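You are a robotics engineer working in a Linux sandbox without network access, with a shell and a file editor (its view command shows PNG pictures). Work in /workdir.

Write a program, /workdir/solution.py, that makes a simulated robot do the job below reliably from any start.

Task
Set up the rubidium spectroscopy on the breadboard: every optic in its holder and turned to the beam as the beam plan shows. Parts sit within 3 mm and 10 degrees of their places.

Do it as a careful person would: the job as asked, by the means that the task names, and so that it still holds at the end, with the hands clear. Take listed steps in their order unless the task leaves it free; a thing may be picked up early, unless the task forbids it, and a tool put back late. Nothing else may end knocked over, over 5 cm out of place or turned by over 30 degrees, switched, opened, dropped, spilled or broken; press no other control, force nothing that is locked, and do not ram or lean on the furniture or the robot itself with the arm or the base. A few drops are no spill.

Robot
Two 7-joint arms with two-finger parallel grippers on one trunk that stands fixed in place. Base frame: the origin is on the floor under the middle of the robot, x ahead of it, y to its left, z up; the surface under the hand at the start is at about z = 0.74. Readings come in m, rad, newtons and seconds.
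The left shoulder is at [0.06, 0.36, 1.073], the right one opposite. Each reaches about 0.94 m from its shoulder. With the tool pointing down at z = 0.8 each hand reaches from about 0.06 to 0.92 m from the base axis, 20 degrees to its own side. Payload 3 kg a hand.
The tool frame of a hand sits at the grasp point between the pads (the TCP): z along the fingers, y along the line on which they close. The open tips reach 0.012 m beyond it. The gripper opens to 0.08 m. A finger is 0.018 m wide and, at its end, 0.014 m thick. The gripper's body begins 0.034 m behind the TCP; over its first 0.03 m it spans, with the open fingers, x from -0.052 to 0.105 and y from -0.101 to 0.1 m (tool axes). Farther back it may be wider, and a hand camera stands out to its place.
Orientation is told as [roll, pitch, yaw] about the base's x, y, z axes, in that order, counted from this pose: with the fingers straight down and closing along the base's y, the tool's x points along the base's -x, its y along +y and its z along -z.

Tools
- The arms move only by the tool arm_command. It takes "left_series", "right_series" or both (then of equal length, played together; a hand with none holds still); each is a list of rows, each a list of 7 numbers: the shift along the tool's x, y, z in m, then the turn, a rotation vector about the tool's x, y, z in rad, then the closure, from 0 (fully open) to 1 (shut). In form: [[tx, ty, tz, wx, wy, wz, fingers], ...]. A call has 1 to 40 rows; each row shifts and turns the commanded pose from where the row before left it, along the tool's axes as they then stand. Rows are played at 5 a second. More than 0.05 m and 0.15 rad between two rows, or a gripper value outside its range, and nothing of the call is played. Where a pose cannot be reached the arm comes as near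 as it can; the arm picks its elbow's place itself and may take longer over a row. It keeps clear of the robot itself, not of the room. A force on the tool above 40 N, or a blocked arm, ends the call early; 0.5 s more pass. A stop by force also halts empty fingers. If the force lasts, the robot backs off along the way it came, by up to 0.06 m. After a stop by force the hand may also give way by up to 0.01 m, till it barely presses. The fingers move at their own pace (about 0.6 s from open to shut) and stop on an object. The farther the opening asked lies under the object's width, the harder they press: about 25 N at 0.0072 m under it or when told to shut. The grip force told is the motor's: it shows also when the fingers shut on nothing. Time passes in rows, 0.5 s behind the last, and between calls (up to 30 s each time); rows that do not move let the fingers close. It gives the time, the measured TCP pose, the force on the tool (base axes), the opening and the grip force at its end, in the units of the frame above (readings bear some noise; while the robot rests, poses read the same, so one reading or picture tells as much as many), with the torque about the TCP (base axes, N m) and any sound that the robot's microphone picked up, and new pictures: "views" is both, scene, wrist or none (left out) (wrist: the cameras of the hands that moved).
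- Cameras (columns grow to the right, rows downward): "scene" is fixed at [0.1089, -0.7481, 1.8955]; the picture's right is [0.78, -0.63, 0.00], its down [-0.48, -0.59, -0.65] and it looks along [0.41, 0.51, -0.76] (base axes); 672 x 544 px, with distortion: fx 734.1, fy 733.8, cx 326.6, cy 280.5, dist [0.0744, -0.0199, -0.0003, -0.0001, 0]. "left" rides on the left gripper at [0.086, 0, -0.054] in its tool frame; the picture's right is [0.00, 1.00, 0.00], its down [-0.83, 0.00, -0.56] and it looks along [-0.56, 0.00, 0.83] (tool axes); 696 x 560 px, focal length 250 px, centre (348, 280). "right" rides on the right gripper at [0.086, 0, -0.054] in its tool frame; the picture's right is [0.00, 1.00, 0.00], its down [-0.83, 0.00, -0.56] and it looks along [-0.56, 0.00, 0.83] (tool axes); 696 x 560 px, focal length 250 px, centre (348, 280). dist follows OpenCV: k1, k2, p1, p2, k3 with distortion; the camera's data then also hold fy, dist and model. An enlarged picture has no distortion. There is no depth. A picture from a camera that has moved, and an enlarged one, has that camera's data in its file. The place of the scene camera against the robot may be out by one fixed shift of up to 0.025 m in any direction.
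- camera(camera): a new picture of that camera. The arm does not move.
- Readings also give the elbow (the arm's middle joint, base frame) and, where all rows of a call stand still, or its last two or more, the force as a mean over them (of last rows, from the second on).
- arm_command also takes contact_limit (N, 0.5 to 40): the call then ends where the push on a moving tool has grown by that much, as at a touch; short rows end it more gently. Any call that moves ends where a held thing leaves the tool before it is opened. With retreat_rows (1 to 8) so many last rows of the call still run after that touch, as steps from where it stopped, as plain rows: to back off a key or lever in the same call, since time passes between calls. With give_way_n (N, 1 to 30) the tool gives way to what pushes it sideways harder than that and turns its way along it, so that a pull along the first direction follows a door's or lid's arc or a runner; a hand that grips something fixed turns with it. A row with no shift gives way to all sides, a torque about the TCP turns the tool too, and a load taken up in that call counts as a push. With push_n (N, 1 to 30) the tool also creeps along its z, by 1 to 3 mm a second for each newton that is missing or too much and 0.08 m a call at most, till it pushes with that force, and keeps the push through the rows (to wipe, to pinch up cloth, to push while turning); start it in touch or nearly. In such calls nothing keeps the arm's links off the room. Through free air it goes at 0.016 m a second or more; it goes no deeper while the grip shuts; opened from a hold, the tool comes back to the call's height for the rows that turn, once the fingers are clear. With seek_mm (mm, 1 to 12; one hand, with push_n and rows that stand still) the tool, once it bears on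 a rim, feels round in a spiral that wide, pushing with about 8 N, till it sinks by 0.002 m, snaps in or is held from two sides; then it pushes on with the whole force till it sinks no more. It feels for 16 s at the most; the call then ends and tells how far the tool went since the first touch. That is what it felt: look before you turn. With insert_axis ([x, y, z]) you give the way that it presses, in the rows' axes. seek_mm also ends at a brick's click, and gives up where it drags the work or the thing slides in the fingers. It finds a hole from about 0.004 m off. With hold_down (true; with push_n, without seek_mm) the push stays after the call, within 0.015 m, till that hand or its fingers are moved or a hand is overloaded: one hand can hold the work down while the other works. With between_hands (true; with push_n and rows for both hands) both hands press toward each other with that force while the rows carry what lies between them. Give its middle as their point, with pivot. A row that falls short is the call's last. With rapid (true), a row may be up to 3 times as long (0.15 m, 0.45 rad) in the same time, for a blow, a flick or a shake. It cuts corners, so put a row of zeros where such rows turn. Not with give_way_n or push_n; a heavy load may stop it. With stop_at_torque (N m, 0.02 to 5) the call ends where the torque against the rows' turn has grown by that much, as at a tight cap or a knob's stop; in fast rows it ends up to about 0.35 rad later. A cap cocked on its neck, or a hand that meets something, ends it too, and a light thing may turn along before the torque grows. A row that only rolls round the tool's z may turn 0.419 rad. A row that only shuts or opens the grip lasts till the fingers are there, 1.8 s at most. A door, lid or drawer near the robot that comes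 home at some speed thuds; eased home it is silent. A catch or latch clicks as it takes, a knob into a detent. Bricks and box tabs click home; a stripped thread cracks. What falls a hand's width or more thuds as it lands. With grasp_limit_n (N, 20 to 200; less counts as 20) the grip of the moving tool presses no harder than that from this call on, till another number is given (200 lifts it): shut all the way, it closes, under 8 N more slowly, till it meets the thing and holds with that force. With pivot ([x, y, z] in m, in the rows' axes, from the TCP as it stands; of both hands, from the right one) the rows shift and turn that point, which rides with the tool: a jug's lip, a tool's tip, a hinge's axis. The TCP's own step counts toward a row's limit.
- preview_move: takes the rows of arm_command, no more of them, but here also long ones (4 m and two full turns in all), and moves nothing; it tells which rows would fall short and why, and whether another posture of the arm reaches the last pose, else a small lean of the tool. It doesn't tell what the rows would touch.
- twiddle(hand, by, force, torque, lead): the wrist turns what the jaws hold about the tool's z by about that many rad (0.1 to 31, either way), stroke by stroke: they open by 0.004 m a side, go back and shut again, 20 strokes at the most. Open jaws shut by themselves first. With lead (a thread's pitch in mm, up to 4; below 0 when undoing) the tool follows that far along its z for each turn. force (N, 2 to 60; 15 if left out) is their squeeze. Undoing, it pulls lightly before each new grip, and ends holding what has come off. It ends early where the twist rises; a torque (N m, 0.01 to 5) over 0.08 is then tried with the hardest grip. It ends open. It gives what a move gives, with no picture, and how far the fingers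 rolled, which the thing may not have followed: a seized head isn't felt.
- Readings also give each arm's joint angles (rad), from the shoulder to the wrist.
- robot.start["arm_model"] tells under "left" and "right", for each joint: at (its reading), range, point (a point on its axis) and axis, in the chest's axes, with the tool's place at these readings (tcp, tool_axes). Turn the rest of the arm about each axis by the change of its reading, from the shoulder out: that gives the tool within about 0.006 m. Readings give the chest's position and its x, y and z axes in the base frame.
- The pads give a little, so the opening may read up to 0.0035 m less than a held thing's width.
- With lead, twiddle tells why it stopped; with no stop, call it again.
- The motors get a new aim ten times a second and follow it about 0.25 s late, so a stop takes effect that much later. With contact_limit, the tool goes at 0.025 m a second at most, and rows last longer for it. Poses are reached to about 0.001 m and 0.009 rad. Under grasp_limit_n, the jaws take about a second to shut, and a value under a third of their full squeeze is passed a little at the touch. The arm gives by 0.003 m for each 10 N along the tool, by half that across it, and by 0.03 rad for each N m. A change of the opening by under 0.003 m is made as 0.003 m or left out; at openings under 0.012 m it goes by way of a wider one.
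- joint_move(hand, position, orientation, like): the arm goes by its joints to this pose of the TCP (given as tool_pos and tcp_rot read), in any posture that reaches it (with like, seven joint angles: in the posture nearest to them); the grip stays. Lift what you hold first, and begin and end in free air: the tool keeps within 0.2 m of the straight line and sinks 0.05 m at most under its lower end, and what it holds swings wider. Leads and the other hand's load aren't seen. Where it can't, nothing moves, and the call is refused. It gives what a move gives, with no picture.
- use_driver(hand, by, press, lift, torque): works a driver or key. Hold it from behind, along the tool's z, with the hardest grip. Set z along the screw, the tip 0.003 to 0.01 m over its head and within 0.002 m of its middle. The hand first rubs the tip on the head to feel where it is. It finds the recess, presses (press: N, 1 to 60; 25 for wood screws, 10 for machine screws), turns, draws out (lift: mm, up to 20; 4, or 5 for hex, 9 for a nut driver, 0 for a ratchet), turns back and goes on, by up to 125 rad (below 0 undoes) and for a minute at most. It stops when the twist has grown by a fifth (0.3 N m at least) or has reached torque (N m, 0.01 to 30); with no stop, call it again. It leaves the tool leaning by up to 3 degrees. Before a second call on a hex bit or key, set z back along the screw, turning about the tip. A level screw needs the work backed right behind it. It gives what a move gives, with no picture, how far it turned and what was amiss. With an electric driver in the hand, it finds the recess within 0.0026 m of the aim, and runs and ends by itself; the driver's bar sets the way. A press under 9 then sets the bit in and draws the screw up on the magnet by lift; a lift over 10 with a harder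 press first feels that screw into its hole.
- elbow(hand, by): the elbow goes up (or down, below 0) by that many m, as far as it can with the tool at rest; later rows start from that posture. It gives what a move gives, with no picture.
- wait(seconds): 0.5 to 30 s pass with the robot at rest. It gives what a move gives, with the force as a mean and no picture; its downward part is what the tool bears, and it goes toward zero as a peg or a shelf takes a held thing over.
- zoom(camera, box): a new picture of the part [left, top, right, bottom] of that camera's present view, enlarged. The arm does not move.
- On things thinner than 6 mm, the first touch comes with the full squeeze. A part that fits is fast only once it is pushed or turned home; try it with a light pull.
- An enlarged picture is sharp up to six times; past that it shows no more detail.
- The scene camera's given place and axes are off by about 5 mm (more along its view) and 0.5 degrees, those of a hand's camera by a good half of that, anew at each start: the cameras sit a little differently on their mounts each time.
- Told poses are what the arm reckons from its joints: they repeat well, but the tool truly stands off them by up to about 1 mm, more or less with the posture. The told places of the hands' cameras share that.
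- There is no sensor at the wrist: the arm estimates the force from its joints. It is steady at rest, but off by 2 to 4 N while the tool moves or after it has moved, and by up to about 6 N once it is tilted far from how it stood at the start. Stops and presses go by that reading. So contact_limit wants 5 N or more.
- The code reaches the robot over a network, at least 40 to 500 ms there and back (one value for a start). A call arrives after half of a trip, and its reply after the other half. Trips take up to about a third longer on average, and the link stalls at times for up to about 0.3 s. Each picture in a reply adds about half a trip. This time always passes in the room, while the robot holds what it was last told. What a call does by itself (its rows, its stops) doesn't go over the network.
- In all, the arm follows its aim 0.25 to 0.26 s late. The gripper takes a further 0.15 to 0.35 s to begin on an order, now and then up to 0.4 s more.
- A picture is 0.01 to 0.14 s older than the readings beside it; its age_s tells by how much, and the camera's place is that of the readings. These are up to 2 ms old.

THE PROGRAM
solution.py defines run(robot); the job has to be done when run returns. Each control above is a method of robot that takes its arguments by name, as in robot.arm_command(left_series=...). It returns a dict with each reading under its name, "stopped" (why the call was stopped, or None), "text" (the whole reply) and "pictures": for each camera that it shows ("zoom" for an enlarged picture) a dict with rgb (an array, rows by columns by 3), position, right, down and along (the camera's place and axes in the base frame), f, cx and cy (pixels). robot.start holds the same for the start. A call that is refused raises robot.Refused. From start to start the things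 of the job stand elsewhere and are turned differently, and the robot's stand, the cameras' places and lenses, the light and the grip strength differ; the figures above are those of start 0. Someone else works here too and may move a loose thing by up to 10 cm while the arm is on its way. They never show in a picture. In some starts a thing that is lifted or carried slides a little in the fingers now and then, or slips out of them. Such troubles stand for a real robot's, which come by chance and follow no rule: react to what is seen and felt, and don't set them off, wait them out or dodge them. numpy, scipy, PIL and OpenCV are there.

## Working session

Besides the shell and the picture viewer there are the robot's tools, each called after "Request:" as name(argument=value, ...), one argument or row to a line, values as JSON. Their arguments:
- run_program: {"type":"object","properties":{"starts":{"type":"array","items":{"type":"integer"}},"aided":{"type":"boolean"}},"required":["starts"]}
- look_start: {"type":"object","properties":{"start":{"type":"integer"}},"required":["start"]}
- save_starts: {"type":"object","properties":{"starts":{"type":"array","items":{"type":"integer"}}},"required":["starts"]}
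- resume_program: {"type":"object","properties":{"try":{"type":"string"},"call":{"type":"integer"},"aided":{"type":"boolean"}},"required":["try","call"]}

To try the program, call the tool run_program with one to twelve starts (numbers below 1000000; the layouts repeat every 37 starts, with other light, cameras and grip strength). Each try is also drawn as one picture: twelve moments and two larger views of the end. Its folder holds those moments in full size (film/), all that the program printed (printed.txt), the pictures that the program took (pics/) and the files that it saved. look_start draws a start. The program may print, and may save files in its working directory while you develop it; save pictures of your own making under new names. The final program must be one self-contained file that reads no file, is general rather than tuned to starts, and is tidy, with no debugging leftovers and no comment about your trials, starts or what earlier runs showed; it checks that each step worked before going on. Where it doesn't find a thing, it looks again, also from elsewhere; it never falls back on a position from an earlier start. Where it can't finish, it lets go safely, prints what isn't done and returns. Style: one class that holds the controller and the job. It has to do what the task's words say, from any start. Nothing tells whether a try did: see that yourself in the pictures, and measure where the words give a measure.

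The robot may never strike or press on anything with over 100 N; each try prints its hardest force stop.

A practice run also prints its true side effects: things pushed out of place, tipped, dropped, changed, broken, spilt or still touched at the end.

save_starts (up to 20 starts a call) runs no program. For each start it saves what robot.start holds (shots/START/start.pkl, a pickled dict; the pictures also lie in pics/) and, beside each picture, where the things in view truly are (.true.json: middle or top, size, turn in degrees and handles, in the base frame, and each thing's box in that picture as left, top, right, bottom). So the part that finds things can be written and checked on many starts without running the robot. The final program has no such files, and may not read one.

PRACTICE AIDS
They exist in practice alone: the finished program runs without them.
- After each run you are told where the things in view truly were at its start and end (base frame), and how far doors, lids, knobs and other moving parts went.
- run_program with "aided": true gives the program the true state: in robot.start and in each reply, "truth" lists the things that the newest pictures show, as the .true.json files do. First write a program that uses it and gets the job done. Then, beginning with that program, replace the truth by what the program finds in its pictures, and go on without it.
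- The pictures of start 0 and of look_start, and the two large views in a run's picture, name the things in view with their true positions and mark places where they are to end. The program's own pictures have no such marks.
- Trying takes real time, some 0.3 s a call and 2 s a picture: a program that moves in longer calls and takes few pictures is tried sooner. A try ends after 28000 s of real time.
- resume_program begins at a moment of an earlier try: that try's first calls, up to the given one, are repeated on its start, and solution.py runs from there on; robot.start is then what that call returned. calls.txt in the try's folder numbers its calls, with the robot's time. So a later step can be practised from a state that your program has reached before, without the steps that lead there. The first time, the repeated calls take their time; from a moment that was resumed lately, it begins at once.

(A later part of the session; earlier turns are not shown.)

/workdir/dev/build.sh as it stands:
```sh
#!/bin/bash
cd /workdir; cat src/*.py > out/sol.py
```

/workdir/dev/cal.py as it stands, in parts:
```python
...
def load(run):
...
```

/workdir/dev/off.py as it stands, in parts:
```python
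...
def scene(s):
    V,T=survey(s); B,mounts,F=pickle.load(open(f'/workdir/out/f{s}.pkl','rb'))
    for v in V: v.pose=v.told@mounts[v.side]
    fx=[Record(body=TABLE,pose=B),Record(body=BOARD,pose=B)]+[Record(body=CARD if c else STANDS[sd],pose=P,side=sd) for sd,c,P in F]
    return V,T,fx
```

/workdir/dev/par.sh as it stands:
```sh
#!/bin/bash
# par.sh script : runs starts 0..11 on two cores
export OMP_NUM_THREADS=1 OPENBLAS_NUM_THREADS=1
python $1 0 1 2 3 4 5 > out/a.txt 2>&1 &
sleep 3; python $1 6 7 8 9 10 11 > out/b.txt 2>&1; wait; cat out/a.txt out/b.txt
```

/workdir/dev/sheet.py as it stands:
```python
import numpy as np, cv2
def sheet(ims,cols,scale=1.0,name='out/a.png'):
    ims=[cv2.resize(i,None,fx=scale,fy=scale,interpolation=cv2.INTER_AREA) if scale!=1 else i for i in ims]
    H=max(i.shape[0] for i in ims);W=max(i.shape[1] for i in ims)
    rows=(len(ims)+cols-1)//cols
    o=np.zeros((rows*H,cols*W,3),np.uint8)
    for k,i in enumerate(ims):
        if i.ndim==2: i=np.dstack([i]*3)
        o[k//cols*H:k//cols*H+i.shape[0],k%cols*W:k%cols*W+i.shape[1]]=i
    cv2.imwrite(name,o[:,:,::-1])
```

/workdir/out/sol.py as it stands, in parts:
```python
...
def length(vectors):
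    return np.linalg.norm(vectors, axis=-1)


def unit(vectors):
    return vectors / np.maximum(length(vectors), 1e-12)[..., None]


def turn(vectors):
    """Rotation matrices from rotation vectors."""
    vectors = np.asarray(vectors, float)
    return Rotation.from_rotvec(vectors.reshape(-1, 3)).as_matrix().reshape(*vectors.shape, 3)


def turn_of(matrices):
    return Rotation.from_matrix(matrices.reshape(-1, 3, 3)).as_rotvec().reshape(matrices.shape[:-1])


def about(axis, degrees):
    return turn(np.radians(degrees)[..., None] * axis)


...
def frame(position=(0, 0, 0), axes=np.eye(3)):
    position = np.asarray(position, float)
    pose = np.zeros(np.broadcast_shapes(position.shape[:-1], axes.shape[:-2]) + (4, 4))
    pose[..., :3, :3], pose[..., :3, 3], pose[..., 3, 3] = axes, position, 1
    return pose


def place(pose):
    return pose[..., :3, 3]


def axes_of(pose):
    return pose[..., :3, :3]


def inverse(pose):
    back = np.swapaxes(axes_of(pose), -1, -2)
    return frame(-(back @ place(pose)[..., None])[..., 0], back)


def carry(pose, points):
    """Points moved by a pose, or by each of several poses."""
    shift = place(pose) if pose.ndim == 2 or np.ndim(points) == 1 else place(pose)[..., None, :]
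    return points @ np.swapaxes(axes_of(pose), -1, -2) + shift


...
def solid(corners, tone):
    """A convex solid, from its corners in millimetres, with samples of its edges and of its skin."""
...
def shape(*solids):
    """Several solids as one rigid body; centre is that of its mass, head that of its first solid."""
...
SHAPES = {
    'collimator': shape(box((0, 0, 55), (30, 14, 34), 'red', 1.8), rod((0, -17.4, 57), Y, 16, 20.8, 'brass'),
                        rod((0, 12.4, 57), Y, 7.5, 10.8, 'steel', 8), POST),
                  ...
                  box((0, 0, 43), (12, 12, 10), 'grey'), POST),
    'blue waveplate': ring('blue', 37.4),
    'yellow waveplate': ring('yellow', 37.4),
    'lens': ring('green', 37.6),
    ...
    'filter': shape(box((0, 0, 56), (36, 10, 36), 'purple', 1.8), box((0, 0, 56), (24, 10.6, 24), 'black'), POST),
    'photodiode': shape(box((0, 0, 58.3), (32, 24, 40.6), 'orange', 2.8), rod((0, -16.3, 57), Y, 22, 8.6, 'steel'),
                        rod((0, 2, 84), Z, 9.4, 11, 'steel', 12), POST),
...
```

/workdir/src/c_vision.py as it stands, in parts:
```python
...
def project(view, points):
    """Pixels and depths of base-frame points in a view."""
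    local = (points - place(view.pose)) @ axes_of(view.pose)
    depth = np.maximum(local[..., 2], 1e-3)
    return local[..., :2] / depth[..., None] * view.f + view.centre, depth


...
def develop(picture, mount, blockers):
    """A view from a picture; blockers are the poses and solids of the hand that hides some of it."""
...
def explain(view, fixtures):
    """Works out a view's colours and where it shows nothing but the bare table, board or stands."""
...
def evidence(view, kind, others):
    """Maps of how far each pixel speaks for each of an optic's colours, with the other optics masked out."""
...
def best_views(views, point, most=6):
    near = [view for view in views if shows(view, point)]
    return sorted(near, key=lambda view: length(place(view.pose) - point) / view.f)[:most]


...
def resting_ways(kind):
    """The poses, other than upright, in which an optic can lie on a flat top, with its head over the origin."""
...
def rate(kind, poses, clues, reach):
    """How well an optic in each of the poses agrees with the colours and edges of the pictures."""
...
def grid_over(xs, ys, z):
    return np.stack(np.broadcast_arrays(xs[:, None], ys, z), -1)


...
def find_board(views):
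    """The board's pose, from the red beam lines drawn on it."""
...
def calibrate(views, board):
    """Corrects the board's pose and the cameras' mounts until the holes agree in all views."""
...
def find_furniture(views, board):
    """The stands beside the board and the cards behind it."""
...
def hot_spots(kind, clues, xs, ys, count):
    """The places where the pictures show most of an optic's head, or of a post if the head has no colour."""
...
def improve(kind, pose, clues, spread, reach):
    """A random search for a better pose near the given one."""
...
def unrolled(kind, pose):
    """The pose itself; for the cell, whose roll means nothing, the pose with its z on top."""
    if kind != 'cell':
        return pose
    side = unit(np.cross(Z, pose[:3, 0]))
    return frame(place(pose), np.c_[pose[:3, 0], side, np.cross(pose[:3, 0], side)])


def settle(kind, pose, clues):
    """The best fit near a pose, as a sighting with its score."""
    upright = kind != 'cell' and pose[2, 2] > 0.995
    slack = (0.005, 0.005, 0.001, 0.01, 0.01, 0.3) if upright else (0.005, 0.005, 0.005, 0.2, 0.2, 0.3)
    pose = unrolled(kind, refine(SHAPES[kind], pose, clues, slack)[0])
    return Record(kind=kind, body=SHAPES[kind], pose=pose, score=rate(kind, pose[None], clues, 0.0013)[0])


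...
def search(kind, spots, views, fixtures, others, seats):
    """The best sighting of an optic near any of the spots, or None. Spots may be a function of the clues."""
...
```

```bash
cd /workdir
python - <<'E'
import pickle,numpy as np
S=pickle.load(open('shots/0/start.pkl','rb'))
print([k for k in S])
for h in('left','right'):
    m=S['arm_model'][h]
    print(type(m), m if not isinstance(m,dict) else {k:v for k,v in m.items()})
L=pickle.load(open('runs/006_start0/log.pkl','rb'))
for d in L:
    if d.get('stopped'): print(d['stopped'],'|',d['text'][:600]); print([k for k in d]); break
print([k for k in L[-1]],[k for k in L[1]])
E
grep -h -i "preview" -A1 runs/00[3-6]*/printed.txt | cut -c1-500 | head
```

```text
['stopped', 'text', 'clock', 'left_tool_pos', 'left_tcp_rot', 'left_contact_force', 'left_torque', 'left_finger_gap', 'left_grip_force', 'left_joint angles', 'left_elbow', 'right_tool_pos', 'right_tcp_rot', 'right_contact_force', 'right_torque', 'right_finger_gap', 'right_grip_force', 'right_joint angles', 'right_elbow', 'chest position', 'chest axes', 'pictures', 'arm_model']
<class 'dict'> {'at': [0.29915, 0.01449, 0.07383, 1.96873, -0.0007, 1.15855, 0.37333], 'range': [[-2.86234, 2.86234], [-1.72788, 1.72788], [-2.86234, 2.86234], [0.10472, 3.03687], [-2.86234, 2.86234], [-0.57596, 3.12414], [-3.64774, 2.07694]], 'point': [[0.06, 0.36, 0.0], [0.06, 0.36, 0.0], [0.0644, 0.3587, 0.316], [0.1412, 0.3286, 0.3148], [0.4996, 0.1883, 0.2365], [0.4996, 0.1883, 0.2365], [0.5815, 0.1562, 0.1294]], 'axis': [[0.0, 0.0, -1.0], [0.2947, 0.9556, 0.0], [-0.0138, 0.0043, -0.9999], [0.3644, 0.9313, -0.0011], [-0.853, 0.3342, 0.4008], [0.3647, 0.9311, -0.0004], [0.0003, 0.0003, 1.0]], 'slides': [False, False, False, False, False, False, False], 'tcp': [0.5815, 0.1561, 0.0294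], 'tool_axes': [[-1.0, -0.0001, 0.0003], [-0.0001, 1.0, -0.0003], [-0.0003, -0.0003, -1.0]]}
<class 'dict'> {'at': [0.0548, -0.31748, 0.07941, 2.28848, 0.02688, 1.17024, 0.11973], 'range': [[-2.86234, 2.86234], [-1.72788, 1.72788], [-2.86234, 2.86234], [0.10472, 3.03687], [-2.86234, 2.86234], [-0.57596, 3.12414], [-3.64774, 2.07694]], 'point': [[0.06, -0.36, 0.0], [0.06, -0.36, 0.0], [-0.0385, -0.3654, 0.3002], [0.0392, -0.3546, 0.3259], [0.4219, -0.3063, 0.2519], [0.4219, -0.3063, 0.2519], [0.5092, -0.2958, 0.1449]], 'axis': [[0.0, 0.0, 1.0], [-0.0548, 0.9985, 0.0], [-0.3116, -0.0171, 0.95], [-0.1298, 0.9912, -0.0247], [0.9141, 0.1099, -0.3904], [-0.1194, 0.9928, 0.0], [-0.0004, 0.0, -1.0]], 'slides': [False, False, False, False, False, False, False], 'tcp': [0.5092, -0.2958, 0.0449], 'tool_axes': [[-1.0, 0.0, 0.0004], [0.0, 1.0, 0.0], [-0.0004, 0.0, -1.0]]}
stopped in row 9 (right hand): the force on the tool changed by as much as was asked; the commanded pose now lies on the row's line, as far along as the tool got | clock: 48.0
left_tool_pos: [0.451, 0.5493, 1.0992]
left_tcp_rot: [0.0, 0.0, 0.0]
left_contact_force: [-0.6, -0.9, -1.8]
left_torque: [0.11, 0.02, -0.12]
left_finger_gap: 0.0801
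left_grip_force: 0.1
left_joint angles: [-0.049, -0.391, -0.367, 2.379, -0.15, 1.134, -0.325]
left_elbow: [0.0091, 0.3872, 1.3949]
right_tool_pos: [0.7311, -0.0393, 0.8191]
right_tcp_rot: [-0.003, -0.005, 0.004]
right_contact_force: [0.2, -1.9, 1.5]
right_torque: [-0.12, 0.01, 0.01]
right_finger_gap: 0.0369
right_grip_force: 25.0
right_joint angles: [0.328, 0.932, 0.164, 1.309, -0.175, 0.911, 0.531]
right_elbow: [0.3419
['stopped', 'text', 'clock', 'left_tool_pos', 'left_tcp_rot', 'left_contact_force', 'left_torque', 'left_finger_gap', 'left_grip_force', 'left_joint angles', 'left_elbow', 'right_tool_pos', 'right_tcp_rot', 'right_contact_force', 'right_torque', 'right_finger_gap', 'right_grip_force', 'right_joint angles', 'right_elbow', "right joints allow a turn about the tool's z of", 'chest position', 'chest axes', 'stopped in row 9 (right hand)', 'tag', 'state', 'pictures']
['stopped', 'text', '2.99 times; it has an f, cx and cy of its own', 'tag', 'state', 'pictures'] ['stopped', 'text', 'clock', 'left_tool_pos', 'left_tcp_rot', 'left_contact_force', 'left_torque', 'left_finger_gap', 'left_grip_force', 'left_joint angles', 'left_elbow', 'right_tool_pos', 'right_tcp_rot', 'right_contact_force', 'right_torque', 'right_finger_gap', 'right_grip_force', 'right_joint angles', 'right_elbow', "right joints allow a turn about the tool's z of", 'chest position', 'chest axes', 'tag', 'state', 'pictures']
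```

```bash
cd /workdir && cat > src/d_grasp.py <<'E'


# ---------------------------------------------------------------- the hand, its grips and the arm

SIDES = {1: 'left', -1: 'right'}
DOWN = np.diag([-1.0, 1.0, -1.0])
FULL_GAP = 0.08
CLEAR_HEIGHT = 0.865
CAMERA = frame((0.086, 0, -0.054), np.array([Y, unit(np.array([-0.83, 0, -0.56])), unit(np.array([-0.56, 0, 0.83]))]).T)

# The hand in the tool's frame, in millimetres; the fingers are shut.
FINGERS = {side: [box((0, side * 7.25, 3), (18, 14.5, 18), 'hand'),
                  solid([(x, side * y, z) for x in (-10.5, 10.5)
                         for y, z in ((1, -6), (15.5, -6), (27, -24), (27, -34), (6, -34))], 'hand')] for side in SIDES}
PALM = box((0, 0, -42), (48, 208, 16), 'hand')
HAND = [box((0, 0, -98), (50, 212, 132), 'hand'), box((-40, 0, -61), (30, 38, 46), 'hand'),
        solid([(x, y, z) for y in (-21, 21) for x, z in ((93, -41), (114, -71), (68, -57), (90, -88))], 'hand'),
        box((52, 0, -84), (56, 24, 34), 'hand'), rod((0, 0, -160), Z, 96, 90, 'hand', 12)]

# Grips: point on the optic, closing axis, width, axis about which the grip may roll, and how little it is liked.
BY_POST = ((0, 0, 24), X, 12.6, Z, 2.5)
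RING_GRIPS = (((0, 0, 57), X, 37.5, Y, 0), ((0, 0, 70), Y, 12, None, 1.2), BY_POST)
GRIPS = {
    'iris': RING_GRIPS, 'blue waveplate': RING_GRIPS, 'yellow waveplate': RING_GRIPS, 'lens': RING_GRIPS,
    'mirror': (((0, 1, 58), X, 38, None, 0), ((12, -2.2, 69), Y, 18.5, None, 3), ((-12, -2.2, 45), Y, 18.5, None, 3),
               BY_POST),
    'collimator': (((0, 0, 57), X, 30, None, 0), ((0, -20, 57), X, 16, Y, 1), ((0, -5, 57), Y, 45.6, None, 1.6),
                   BY_POST),
    'dump': (((0, 5, 57.3), X, 27, Y, 0), ((0, 2, 57.3), Y, 28, None, 0.8), BY_POST),
    'cube': (((0, 0, 42), X, 34, None, 0), ((0, 0, 42), Y, 34, None, 0), ((0, 0, 59), X, 20, None, 1),
             ((0, 0, 59), Y, 20, None, 1), BY_POST),
    'filter': (((0, 0, 57), X, 36, None, 0), ((0, 0, 68), Y, 10.3, None, 1.2), BY_POST),
    'photodiode': (((0, 0, 61), X, 32, None, 0), ((0, 0, 74), Y, 24, None, 1.2), BY_POST),
    'cell': (*[((x, 0, 0), Y, 25, X, abs(x) / 20) for x in (0, -9, 9, -22, 22)], ((0, 0, 0), X, 69, None, 2)),
}
# Where on the pad the grip's point may lie (tool x, z), and the room left beside each open finger; each with its cost.
PAD_SPOTS = (((0, 3), 0), ((0, 6.5), 0.1), ((0, 9), 0.35), ((-5, 3), 0.35), ((5, 3), 0.35), ((-5, 8), 0.5), ((5, 8), 0.5))
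FINGER_ROOMS = ((7.5, 0), (4, 0.4), (13, 0.3))


@lru_cache(None)
def grasps(kind):
    """All ways to hold an optic: the tool's pose in the optic's frame, width, opening and cost."""
    table = []
    for point, closing, width, rolling, dislike in GRIPS[kind]:
        rolls = np.eye(3)[None] if rolling is None else about(rolling, np.arange(-90, 90, 15) if rolling is Z
                                                              else np.arange(-60, 61, 15))
        plain = np.array([np.c_[np.cross(way * closing, -Z), way * closing, -Z] for way in (1, -1)])
        axes = (rolls[:, None, None] @ about(closing, np.arange(0, 360, 15))[:, None] @ plain).reshape(-1, 3, 3)
        for ((x, z), off_centre), (room, cramped) in product(PAD_SPOTS, FINGER_ROOMS):
            if width + 2 * room <= FULL_GAP / MM:
                poses = frame((point - axes @ (x, 0, z)) * MM, axes)
                rest = np.array([width * MM, (width + 2 * room) * MM, dislike + off_centre + cramped])
                table.append((poses, *np.repeat(rest[:, None], len(poses), 1)))
    return tuple(np.concatenate(column) for column in zip(*table))


def lattice(one, spacing):
    """Points spread over the surface of a solid."""
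    low, high = one.corners.min(0), one.corners.max(0)
    steps = [np.linspace(a, b, int(np.ceil((b - a) / spacing)) + 1) for a, b in zip(low, high)]
    points = np.stack(np.meshgrid(*steps), -1).reshape(-1, 3)
    depth = (points @ one.planes[:, :3].T + one.planes[:, 3]).max(1)
    return np.r_[one.corners, one.edges[::round(spacing / 0.003), :3], points[(depth < 1e-6) & (depth > -0.7 * spacing)]]


@lru_cache(None)
def hand_points():
    """Points on the hand, each with the side of the finger that it moves with (0 for none), in batches."""
    groups = [(lattice(one, 0.005), side) for side in SIDES for one in FINGERS[side]]
    groups += [(lattice(one, 0.009), 0) for one in HAND]
    points = np.concatenate([np.c_[group, np.full(len(group), side)] for group, side in groups])
    order = np.argsort(-points[:, 2] + 0.03 * np.random.default_rng(0).normal(size=len(points)))
    return np.split(points[order], [60, 200, 600, 1400])


MAP_CORNER, MAP_SIZE = np.array([0.1, -0.95]), (1200, 1900)


def tops_of(thing, extra):
    """The heights of a thing's solids on the millimetre map, grown by a margin for safety."""
    patches, inward = [], inverse(thing.pose)
    for index, one in enumerate(thing.body.solids):
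        plate = index == 0 and one.tone in ('board', 'white') and thing.body is not CARD
        margin = 0.002 if plate else extra + (0.009 if thing.body is CARD else 0.0023)
        corners = carry(thing.pose, one.corners)[:, :2] - MAP_CORNER
        low = np.clip((corners.min(0) - margin) / MM, 0, MAP_SIZE).astype(int)
        high = np.clip((corners.max(0) + margin) / MM + 1, 0, MAP_SIZE).astype(int)
        x, y = (MAP_CORNER[k] + (np.arange(low[k], high[k]) + 0.5) * MM for k in (0, 1))
        a, b, c, d = (one.planes @ inward).T[:, :, None, None]
        c = np.where(np.abs(c) < 1e-6, 1e-6, c)
        level = (margin * (1 - 0.5 * np.abs(c)) - a * x[:, None] - b * y - d) / c
        top, bottom = np.where(c > 0, level, np.inf).min(0), np.where(c < 0, level, -np.inf).max(0)
        patches.append((np.s_[low[0]:high[0], low[1]:high[1]], np.where(top > bottom, top, 0).astype(np.float32)))
    return patches


def relief(things, extra=0.0, floor=TABLE_TOP + MM):
    """A map of the highest point over each square millimetre of the bench."""
    heights = np.full(MAP_SIZE, floor, np.float32)
    for thing in things:
        known = thing.__dict__.setdefault('tops', {})
        if extra not in known or known[extra][0] is not thing.pose:
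            known[extra] = thing.pose, tops_of(thing, extra)
        for cells, top in known[extra][1]:
            np.maximum(heights[cells], top, out=heights[cells])
    return heights


def above(heights, points):
    """How far each point is above a relief."""
    cells = ((points[..., :2] - MAP_CORNER) / MM).astype(int).clip(0, np.subtract(MAP_SIZE, 1))
    return points[..., 2] - heights[cells[..., 0], cells[..., 1]]


def hand_clear(heights, tools, gaps):
    """For each pose of the tool: can the hand come straight down to it?"""
    left = np.arange(len(tools))
    gaps = np.broadcast_to(gaps, len(tools))
    for batch in hand_points():
        for chunk in np.array_split(left, len(left) * len(batch) // 500000 + 1):
            spread = gaps[chunk, None, None] / 2 * batch[:, 3:] * tools[chunk, None, :3, 1]
            left = np.setdiff1d(left, chunk[above(heights, carry(tools[chunk], batch[:, :3]) + spread).min(1) < 0])
    return np.isin(np.arange(len(tools)), left)


def lean_of(axes):
    """The angle between the tool and straight down."""
    return np.arccos(np.clip(-axes[..., 2, 2], -1, 1))


def bearing(arm, tools):
    """Poses as position, lean vector and yaw; the yaw is counted so that the last joint stays in its range."""
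    lean = unit(np.cross(-Z, tools[..., :3, 2])) * lean_of(axes_of(tools))[..., None]
    level = turn(-lean) @ axes_of(tools) @ DOWN
    out = place(tools) - arm.shoulder
    middle = np.arctan2(out[..., 1], out[..., 0]) - arm.side * np.pi / 4
    yaw = middle + (np.arctan2(level[..., 1, 0], level[..., 0, 0]) - middle + np.pi) % (2 * np.pi) - np.pi
    return np.concatenate([place(tools), lean, yaw[..., None]], -1)


def tool_at(bearings):
    return frame(bearings[..., :3], turn(bearings[..., 3:6]) @ turn(bearings[..., 6:] * Z) @ DOWN)


def stretch(arm, tools):
    """Roughly how far the wrist is from the shoulder."""
    out = place(tools) - 0.207 * tools[..., :3, 2] - arm.shoulder
    along = (out * tools[..., :3, 2]).sum(-1)
    return np.hypot(np.sqrt(np.maximum((out ** 2).sum(-1) - along ** 2, 0)) - 0.088, along)


def chain(arm, joints):
    """The joints' points and axes and the tool's pose, for rows of joint angles."""
    pose, points, axes = np.tile(arm.chest, (len(joints), 1, 1)), [], []
    for point, axis, angles in zip(arm.points, arm.axes, (joints - arm.at).T):
        points.append(carry(pose, point))
        axes.append(axes_of(pose) @ axis)
        pose = pose @ frame(point, turn(angles[:, None] * axis)) @ frame(-point)
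    return np.stack(points, 1), np.stack(axes, 1), pose @ arm.tool_at_start


def strain(arm, tools, heights):
    """How awkward each pose of the tool is for the arm; infinite if out of reach or if the arm would touch."""
    joints = np.tile(arm.at, (len(tools), 1))
    start, goal = bearing(arm, chain(arm, joints[:1])[2]), bearing(arm, tools)
    for share in np.minimum(np.arange(1, 15) / 7, 1):
        aim = tool_at(start + (goal - start) * share)
        points, axes, tool = chain(arm, joints)
        miss = np.c_[place(aim) - place(tool), 0.3 * turn_of(axes_of(aim) @ np.swapaxes(axes_of(tool), 1, 2))]
        lever = np.concatenate([np.cross(axes, place(tool)[:, None] - points), 0.3 * axes], 2)
        damping = np.diag([3e-4, 3e-4, 3e-3, 3e-4, 3e-4, 3e-4, 3e-4])
        step = np.linalg.solve(lever @ np.swapaxes(lever, 1, 2) + damping, lever @ miss[..., None])[..., 0]
        joints = np.clip(joints + step.clip(-0.5, 0.5), *arm.limits.T)
    spare = np.minimum(joints - arm.limits[:, 0], arm.limits[:, 1] - joints).min(1)
    far = np.maximum(stretch(arm, tools) - 0.64, 0) / 0.07
    wrist, elbow, hinge = points[:, 5], points[:, 3], axes[:, 5]
    balls = [place(tool) - 0.24 * tool[:, :3, 2]]
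    balls += [wrist + (elbow - wrist) * share + side * hinge for share in (0, 0.25, 0.5) for side in (-0.07, 0, 0.07)]
    steps = np.arange(-0.044, 0.045, 0.011)
    ball = grid_over(steps, steps, 0.0).reshape(-1, 3)
    ball[:, 2] = -np.sqrt(0.068 ** 2 - (ball ** 2).sum(1))
    clear = above(heights, np.stack(balls, 1)[:, :, None] + ball).min((1, 2)) > 0
    fine = (length(miss) < 0.0015) & (spare > 0.08) & (far < 1) & clear
    return np.where(fine, 0.8 * far ** 2 + 2 * np.maximum(0.35 - spare, 0), np.inf)
E
cat > src/e_job.py <<'E'


# ---------------------------------------------------------------- the job

EASY = 2.2
MOST_MOVES = 70
ROWS = (0,) * 4 + (1,) * 7 + (2,) * 3
# Survey stations of the left camera (x, y from the board's middle, yaw); the right camera takes their mirror image.
STATIONS = ((-0.22, 0.42, 0), (-0.22, 0.12, 0), (0, 0.12, 0), (0, 0.10, 80), (0, 0.42, 0), (0, 0.52, -80), (0, 0.24, -80))
SEARCH_ORDER = ('collimator', 'photodiode', 'yellow waveplate', 'lens', 'cube', 'filter', 'blue waveplate', 'cell',
                'mirror', 'dump', 'iris')


class SpectroscopyBuilder:
    """Drives the two arms and keeps track of what stands where."""

    def __init__(self, robot):
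        self.robot, self.readings = robot, robot.start
        self.arms = [self.describe_arm(side) for side in SIDES]
        self.board, self.furniture, self.parts, self.refused = None, [], [], []

    # ------------------------------------------------------------ controller

    def describe_arm(self, side):
        name = SIDES[side]
        model = self.readings['arm_model'][name]
        chest = frame(self.readings['chest position'], np.array(self.readings['chest axes']).T)
        arm = Record(side=side, name=name, chest=chest, at=np.array(model['at']), limits=np.array(model['range']),
                     points=np.array(model['point']), axes=unit(np.array(model['axis'])),
                     tool_at_start=frame(model['tcp'], np.array(model['tool_axes']).T),
                     shoulder=carry(chest, np.array(model['point'][0])),
                     rest=frame((0.33, side * 0.58, 1.1), DOWN), mount=np.eye(4), closure=0.0, load=None, hold=None)
        arm.aim = self.tool(arm)
        arm.lens = inverse(arm.aim) @ develop(self.readings['pictures'][name], arm.mount, []).told
        return arm

    def tool(self, arm):
        axes = Rotation.from_euler('xyz', self.readings[arm.name + '_tcp_rot']).as_matrix() @ DOWN
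        return frame(self.readings[arm.name + '_tool_pos'], axes)

    def gap(self, arm):
        return self.readings[arm.name + '_finger_gap']

    @staticmethod
    def rows_through(poses, closure, stride=0.048, twist=0.145):
        """Rows that lead from the first pose through the others."""
        rows = []
        for start, end in zip(poses, poses[1:]):
            step = inverse(start) @ end
            turning = turn_of(axes_of(step))
            count = int(max(length(place(step)) / stride, length(turning) / twist)) + 1
            rows += [[*map(float, turn(-turning * k / count) @ place(step) / count), *map(float, turning / count),
                      closure] for k in range(count)]
        return rows

    def follow(self, arm, poses, stride=0.048, **options):
        """Moves the tool through the poses; tells whether it came to the last."""
        rows = self.rows_through([arm.aim, *poses], arm.closure, stride)
        for first in range(0, len(rows), 40):
            self.readings = self.robot.arm_command(**{arm.name + '_series': rows[first:first + 40]}, views='none',
                                                   **options)
            if self.readings['stopped']:
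                break
        off = inverse(poses[-1]) @ self.tool(arm)
        arrived = not self.readings['stopped'] and length(place(off)) < 0.004 and length(turn_of(axes_of(off))) < 0.04
        arm.aim = poses[-1] @ frame(place(off) * 0.4, turn(turn_of(axes_of(off)) * 0.4)) if arrived else self.tool(arm)
        return arrived

    def set_gap(self, arm, gap):
        arm.closure = float(np.clip(1 - gap / FULL_GAP, 0, 1))
        self.follow(arm, [arm.aim])

    def lifted(self, arm, tools):
        """The poses raised as far as needed for the hand, the wrist and the load to pass over everything."""
        corners = np.concatenate([one.corners for one in (*HAND, FINGERS[1][0], FINGERS[-1][0])])
        corners = np.r_[corners, corners[-16:] + Y * FULL_GAP / 2, corners[-16:] - Y * FULL_GAP / 2,
                        about(Z, np.arange(0, 360, 30)) @ (0.15, 0, -0.207)]
        if arm.load:
            corners = np.r_[corners, carry(arm.hold, arm.load.body.corners)]
        return frame(Z * np.maximum(CLEAR_HEIGHT - carry(tools, corners)[..., 2].min(-1), 0)[..., None]) @ tools

    def route(self, arm, start, goal):
        """Poses from one raised pose to another that keep off the cards."""
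        start, goal = bearing(arm, start), bearing(arm, goal)
        cards = relief([thing for thing in self.furniture if thing.body is CARD])
        for bow in np.arange(0, 0.2, 0.03):
            span = goal - start
            count = int(max((length(span[:3]) + 3 * bow) / 0.046, length(span[3:]) / 0.135)) + 1
            share = np.arange(1, count + 1)[:, None] / count
            back = bow * np.minimum(1, 4 * np.minimum(share, 1 - share))
            poses = self.lifted(arm, frame(-X * back) @ tool_at(start + span * share))
            load = carry(poses @ arm.hold, arm.load.body.corners) if arm.load else place(poses)
            if hand_clear(cards, poses[:-1], FULL_GAP * (1 - arm.closure)).all() and above(cards, load).min() > 0:
                break
        return list(poses)

    def rise(self, arm):
        """Straight up, slowly at first, to where the hand and its load clear everything."""
        top = self.lifted(arm, arm.aim)
        climb = top[2, 3] - arm.aim[2, 3]
        if climb < 0.002:
            return True
        slow = [frame(Z * height) @ arm.aim for height in (0.003, 0.008, 0.015, 0.024, 0.036) if height < climb]
        return self.follow(arm, [*slow, top], 0.025)

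    def travel(self, arm, goal):
        """Up, and over everything to the place above a pose. The other arm makes room first."""
        for other in self.arms:
            if other is not arm and length(place(other.aim) - place(other.rest)) > 0.05:
                self.retire(other)
        return self.rise(arm) and self.follow(arm, self.route(arm, arm.aim, self.lifted(arm, goal)))

    def retire(self, arm):
        self.rise(arm)
        if not self.follow(arm, self.route(arm, arm.aim, arm.rest)):
            self.untangle(arm)

    def untangle(self, arm):
        """Brings an arm that fell short of its aim back to a plain posture."""
        self.rise(arm)
        self.follow(arm, [frame(Z * max(1.05 - arm.aim[2, 3], 0) - X * 0.05) @ arm.aim])
        try:
            self.readings = self.robot.joint_move(hand=arm.name, position=[float(v) for v in place(arm.rest)],
                                                  orientation=[0.0, 0.0, 0.0], like=[float(v) for v in arm.at])
        except self.robot.Refused:
            pass
        arm.aim = self.tool(arm)

    def in_reach(self, arm, tools):
        """Asks the robot whether the arm can go down to each of the poses in turn."""
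        poses = [arm.aim]
        for tool in tools:
            top = self.lifted(arm, tool)
            way = self.route(arm, self.lifted(arm, poses[-1]), top)
            poses += [*way[3::4], top, tool, top]
        try:
            reply = self.robot.preview_move(**{arm.name + '_series': self.rows_through(poses, arm.closure, 1, 1)[:40]})
        except self.robot.Refused:
            return True
        return 'every row is in reach' in reply['text']

    # ------------------------------------------------------------ looking

    def fixtures(self):
        return [self.board, *self.furniture]

    def resting(self, *but):
        """The optics that are known and not in a hand."""
        but = (*but, *(arm.load for arm in self.arms))
        return [part for part in self.parts if all(part is not other for other in but)]

    def view_of(self, arm, picture):
        tool = develop(picture, arm.mount, []).told @ inverse(arm.lens)
        blockers = [(tool @ frame(Y * side * self.gap(arm) / 2), FINGERS[side]) for side in SIDES] + [(tool, [PALM])]
        view = develop(picture, arm.mount, blockers)
        view.side, view.tool = arm.side, tool
        if self.furniture:
            explain(view, [Record(body=TABLE, pose=self.board.pose), *self.fixtures()])
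        return view

    def picture(self, arm):
        return self.view_of(arm, self.robot.camera(camera=arm.name)['pictures'][arm.name])

    def close_up(self, arm, points):
        """An enlarged picture that shows the points."""
        first = self.robot.start['pictures'][arm.name]
        size = np.array(first['rgb'].shape[1::-1])
        camera = Record(pose=self.tool(arm) @ arm.lens @ arm.mount, f=first['f'], centre=(first['cx'], first['cy']))
        pixels = project(camera, points)[0]
        half = size / 2 * np.clip((np.ptp(pixels, axis=0) / size).max() * 1.25, 0.3, 0.9)
        middle = np.clip((pixels.min(0) + pixels.max(0)) / 2, half, size - half)
        reply = self.robot.zoom(camera=arm.name, box=[int(v) for v in (*(middle - half), *(middle + half))])
        return self.view_of(arm, reply['pictures']['zoom'])

    def look_at(self, arm, point, eyes, towards):
        """A picture of a point from a side other than the given eyes', with the hand near the given pose."""
        yaw, ahead, aside = np.array(list(product(np.arange(0, 360, 20), (0.02, 0.07, 0.12, 0.18),
                                                  (-0.1, -0.05, 0, 0.05, 0.1)))).T
        axes = about(Z, yaw) @ DOWN
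        offset = np.c_[ahead - place(CAMERA)[0], aside, np.zeros(len(yaw))]
        tools = frame(np.r_[point[:2], CLEAR_HEIGHT + 0.035] + (axes @ offset[..., None])[..., 0], axes)
        sights = unit(place(tools @ CAMERA) - point)
        apart = np.abs(bearing(arm, tools) - bearing(arm, towards))
        cost = 8 * length(place(tools @ CAMERA) - point) + 0.5 * apart[:, 6] + length(apart[:, :3]) + 2 * np.abs(aside)
        for eye in eyes:
            cost += 4 * np.maximum(0.7 - np.arccos(np.clip(sights @ unit(eye - point), -1, 1)), 0)
        heights = relief(self.furniture, 0.01)
        cost += strain(arm, tools, heights) + np.where(hand_clear(heights, tools, FULL_GAP), 0, np.inf)
        if np.isfinite(cost.min()) and not self.travel(arm, tools[cost.argmin()]):
            self.untangle(arm)
        return self.picture(arm)

    def look_round(self, point, count=3):
        arm, views = min(self.arms, key=lambda arm: length(arm.shoulder - point)), []
        for _ in range(count):
            views.append(self.look_at(arm, point, [place(view.pose) for view in views], arm.aim))
        return views

    def tour(self, middle, shift=(0, 0)):
        """Pictures of the whole bench from both hands."""
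        views = []
        for arm in self.arms:
            self.set_gap(arm, FULL_GAP)
            for x, y, yaw in STATIONS:
                axes = about(Z, arm.side * yaw) @ DOWN
                spot = np.r_[middle[:2] + shift + (x, arm.side * y), 1.02] - axes @ place(CAMERA)
                out = (spot - arm.shoulder) * (1, 1, 0)
                if not self.travel(arm, frame(spot - unit(out) * max(length(out) - 0.77, 0), axes)):
                    self.untangle(arm)
                views.append(self.picture(arm))
        return views

    def survey(self):
        """Finds the board, the furniture and the optics, and calibrates the hand cameras on the board's holes."""
        views = [self.view_of(arm, self.robot.start['pictures'][arm.name]) for arm in self.arms]
        board = find_board(views)[0]
        for _ in range(3):
            views = self.tour(place(board))
            board, mounts, agreeing = calibrate(views, find_board(views)[0])
            if agreeing > 150 and length(place(find_board(views)[0]) - place(board)) < 0.005:
                break
        else:
            raise RuntimeError('the breadboard was not found')
        for arm in self.arms:
            arm.mount = mounts[arm.side]
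        self.board = Record(body=BOARD, pose=board)
        self.take_stock(views)

    def take_stock(self, views):
        """Brings everything up to date from the pictures of a tour."""
        self.furniture = find_furniture(views, self.board.pose)
        for view in views:
            explain(view, [Record(body=TABLE, pose=self.board.pose), *self.fixtures()])
        self.update(views, self.resting())

    def missing(self):
        kinds = [kind for kind, *_ in PLAN]
        for part in self.parts:
            kinds.remove(part.kind)
        return sorted(kinds, key=SEARCH_ORDER.index)

    def clues(self, part, views):
        near = best_views(views, carry(part.pose, part.body.head))
        others = self.resting(part) + [Record(body=arm.load.body, pose=self.tool(arm) @ arm.hold)
                                       for arm in self.arms if arm.load]
        return [evidence(view, part.kind, others) for view in near]

    def doubted(self, part, clues):
        """Do the pictures speak against an optic being where it is thought to be?"""
        moved = improve(part.kind, part.pose, clues, (0.006, 0.006, 0, 0, 0, 0.3), 0.002)
        here, there = rate(part.kind, np.array([part.pose, moved]), clues, 0.002)
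        shift = length(carry(moved, part.body.corners) - carry(part.pose, part.body.corners)).max()
        return here < -0.08 or (there > here + 0.15 and shift > 0.004)

    def update(self, views, parts):
        """Fits the optics anew where several views show them, and searches for all that are not where they were."""
        gone = []
        for part in parts:
            clues = self.clues(part, views)
            if len(clues) > 1:
                sighting = settle(part.kind, part.pose, clues)
                part.pose = sighting.pose
                if sighting.score < 0.2 or self.doubted(part, clues):
                    gone.append(part)
        self.parts = self.resting(*gone)
        xs, ys = np.arange(-0.22, 0.36, 0.004) + self.board.pose[0, 3], np.arange(-0.62, 0.62, 0.004) + self.board.pose[1, 3]
        for kind in self.missing():
            count = {'mirror': 5, 'dump': 8, 'iris': 10}.get(kind, 3)
            known = [carry(part.pose, part.body.head) for part in gone if part.kind == kind]
            sighting = search(kind, lambda clues: [*known, *hot_spots(kind, clues, xs, ys, count)], views,
                              self.fixtures(), self.parts, self.seats())
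            if sighting and sighting.score > 0.2:
                self.parts.append(sighting)

    def look_again(self, points):
        """Looks for the missing and the doubted optics round the points, then on the whole bench."""
        for point in points:
            self.update(self.look_round(point, 4), self.resting())
        for shift in ((0, 0), (-0.06, 0.05)):
            if self.missing():
                self.take_stock(self.tour(place(self.board.pose), shift))

    def surprises(self, views, point, *but):
        """Checks the things round a point in new pictures; gives the places of those that have moved."""
        places = []
        for part in self.resting(*but):
            centre = carry(part.pose, part.body.centre)
            clues = self.clues(part, views) if length(centre - point) < 0.22 else []
            if clues and self.doubted(part, clues):
                places.append(centre)
        return places

    # ------------------------------------------------------------ planning

    def seats(self):
        """The holders of the plan in its order, then the spare seats on the stands."""
        seats = []
        for (kind, x, y, degrees), row in zip(PLAN, ROWS):
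            spot = np.array([x, y, 63 if kind == 'cell' else 6]) * MM
            seats.append(Record(kind=kind, row=row, for_cell=kind == 'cell', owner=self.board,
                                pose=self.board.pose @ frame(spot, about(Z, degrees))))
        for stand in self.furniture:
            if stand.body is not CARD:
                spots = [(x, y, 11) for x, y in SOCKETS[stand.side]] + [(110, 0, 31)] * (stand.side < 0)
                seats += [Record(kind=None, for_cell=spot[2] > 11, owner=stand,
                                 pose=stand.pose @ frame(np.array(spot) * MM, about(Z, 90))) for spot in spots]
        return seats

    @staticmethod
    def targets(kind, seat, any_turn=False):
        """The poses that an optic may have in a seat."""
        if kind == 'cell':
            turns = (about(Z, [0, 180])[:, None] @ about(X, [0, -15, 15, -30, 30])).reshape(-1, 3, 3)
        else:
            turns = about(Z, np.arange(0, 360, 20) if any_turn else [0, 180] if kind in TWO_WAYS else [0])
        return [Record(pose=seat.pose @ frame(axes=axes), seat=seat) for axes in turns]

    @staticmethod
    def sits_in(part, seat):
        off = inverse(seat.pose) @ part.pose
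        level = abs(off[2, 0]) < 0.07 if part.kind == 'cell' else off[2, 2] > 0.99
        return length(place(off)) < 0.003 and level

    def is_placed(self, part, seat):
        along = (inverse(seat.pose) @ part.pose)[0, 0]
        return part.kind == seat.kind and self.sits_in(part, seat) \
            and (abs(along) if part.kind in TWO_WAYS else along) > np.cos(np.radians(5))

    def open_jobs(self):
        """The optics that are not yet in place, each with its holder, in the plan's order."""
        seats = [seat for seat in self.seats() if seat.kind and not any(self.is_placed(p, seat) for p in self.parts)]
        loose = [part for part in self.parts if not any(self.is_placed(part, seat) for seat in self.seats())]
        if not (seats and loose):
            return []
        cost = [[length(place(part.pose) - place(seat.pose)) ** 2 - self.sits_in(part, seat) + 100 * (part.kind != seat.kind)
                 for part in loose] for seat in seats]
        return [(loose[j], seats[i]) for i, j in zip(*linear_sum_assignment(cost)) if loose[j].kind == seats[i].kind]

    def spare_targets(self, part, holders_too=False, keep_off=()):
        seats = [seat for seat in self.seats() if seat.for_cell == (part.kind == 'cell')
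                 and (holders_too or seat.kind is None) and not self.sits_in(part, seat)
                 and all(length((place(seat.pose) - spot)[:2]) > 0.11 for spot in keep_off)]
        return [target for seat in seats for target in self.targets(part.kind, seat, True)]

    def floor_targets(self, part, keep_off=()):
        """Poses in which an optic can be laid down on a free patch of the table or the board."""
        heights, steps = relief([*self.fixtures(), *self.resting(part)]), np.arange(-0.055, 0.056, 0.005)
        disc = grid_over(steps, steps, 0.0).reshape(-1, 3)
        spots = carry(self.board.pose, grid_over(np.arange(-0.13, 0.2, 0.01), np.arange(-0.53, 0.54, 0.01), 0.0)).reshape(-1, 3)
        levels = -above(heights, (spots * (1, 1, 0))[:, None] + disc[length(disc) < 0.056])
        spots[:, 2] = levels.min(1) - MM
        chosen = []
        for spot in spots[np.ptp(levels, axis=1) < MM]:
            if all(length((spot - other)[:2]) > 0.1 for other in (*chosen, *keep_off)):
                chosen.append(spot)
        ways = [frame(-carry(way, (part.body.corners.min(0) + part.body.corners.max(0)) / 2) * (1, 1, 0)) @ way
                for way in resting_ways(part.kind)[:3]]
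        return [Record(pose=unrolled(part.kind, frame(spot, about(Z, degrees)) @ way), seat=None, way=(index, degrees))
                for spot in chosen for index, way in enumerate(ways) for degrees in range(0, 360, 30)]

    def holds_at(self, part, pose, others, choices):
        """Of the grasps given as choices, the costs of those that the hand can make at a pose; else infinite."""
        holds, widths, gaps, costs = choices
        tools, lean = pose @ holds, lean_of(axes_of(pose @ holds))
        costs = np.where(lean < 1.1, costs + 1.2 * lean ** 2, np.inf)
        things = [*self.fixtures(), *others]
        core = carry(pose, part.body.skin[:, :3] - 0.004 * part.body.skin[:, 3:6])
        if above(relief(others, floor=0.0), core).min() < 0:
            return np.full(len(costs), np.inf)
        tests = ((relief([*things, Record(body=part.body, pose=pose)]), gaps, np.inf), (relief(things), widths, np.inf),
                 (relief(things, 0.003), gaps, 0.6))
        for heights, openings, fine in tests:
            left = np.flatnonzero(np.isfinite(costs))
            costs[left[~hand_clear(heights, tools[left], openings[left])]] += fine
        return costs

    def moves(self, part, targets, others, pose=None, arms=None, choices=None):
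        """The best way, where there is one, to bring an optic from its pose to each of the targets."""
        pose = part.pose if pose is None else pose
        holds, widths, gaps, _ = choices = choices or grasps(part.kind)
        in_hand = any(arm.load is part for arm in self.arms)
        costs = choices[3] if in_hand else self.holds_at(part, pose, others, choices)
        usable, goals = np.flatnonzero(np.isfinite(costs)), np.array([target.pose for target in targets])
        if not (len(usable) and len(targets)):
            return []
        things = [*self.fixtures(), *others]
        tight, roomy, optics = relief(things), relief(things, 0.003), relief(others, floor=0.0)
        free = above(optics, carry(goals, part.body.skin[::2, :3])).min(1) > 0
        ends, starts, best = goals[:, None] @ holds[usable], pose @ holds[usable], {}
        for arm in arms or self.arms:
            lean, far = lean_of(axes_of(ends)), stretch(arm, ends)
            fine = (lean < 1.2) & (far < 0.71) & free[:, None] & (in_hand or stretch(arm, starts) < 0.71)
            fine &= ~self.was_refused(arm, ends) & (in_hand or ~self.was_refused(arm, starts))
            total = np.where(fine, costs[usable] + 0.6 * lean ** 2, np.inf)
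            rank = np.argsort(total, 1)[:, :max(40, 3000 // len(targets))]
            goal, hold = np.nonzero(np.isfinite(np.take_along_axis(total, rank, 1)))
            hold = rank[goal, hold]
            for openings in (gaps, widths):
                clear = hand_clear(tight, ends[goal, hold], openings[usable[hold]])
                goal, hold = goal[clear], hold[clear]
            if not len(goal):
                continue
            total = total[goal, hold] + 0.6 * ~hand_clear(roomy, ends[goal, hold], gaps[usable[hold]])
            total += strain(arm, ends[goal, hold], tight)
            if not in_hand:
                kept, back = np.unique(hold, return_inverse=True)
                total += strain(arm, starts[kept], tight)[back]
            for index in np.flatnonzero(np.isfinite(total)):
                if goal[index] not in best or total[index] < best[goal[index]].cost:
                    grasp = usable[hold[index]]
                    best[goal[index]] = Record(cost=total[index], part=part, arm=arm, target=targets[goal[index]],
                                               hold=holds[grasp], width=widths[grasp], gap=gaps[grasp])
        moves = list(best.values())
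        for move in moves:
            if move.target.seat is None or move.gap - move.width < 0.02:
                continue
        return sorted(moves, key=lambda move: move.cost)
E
echo
```

```text
(no output)
```

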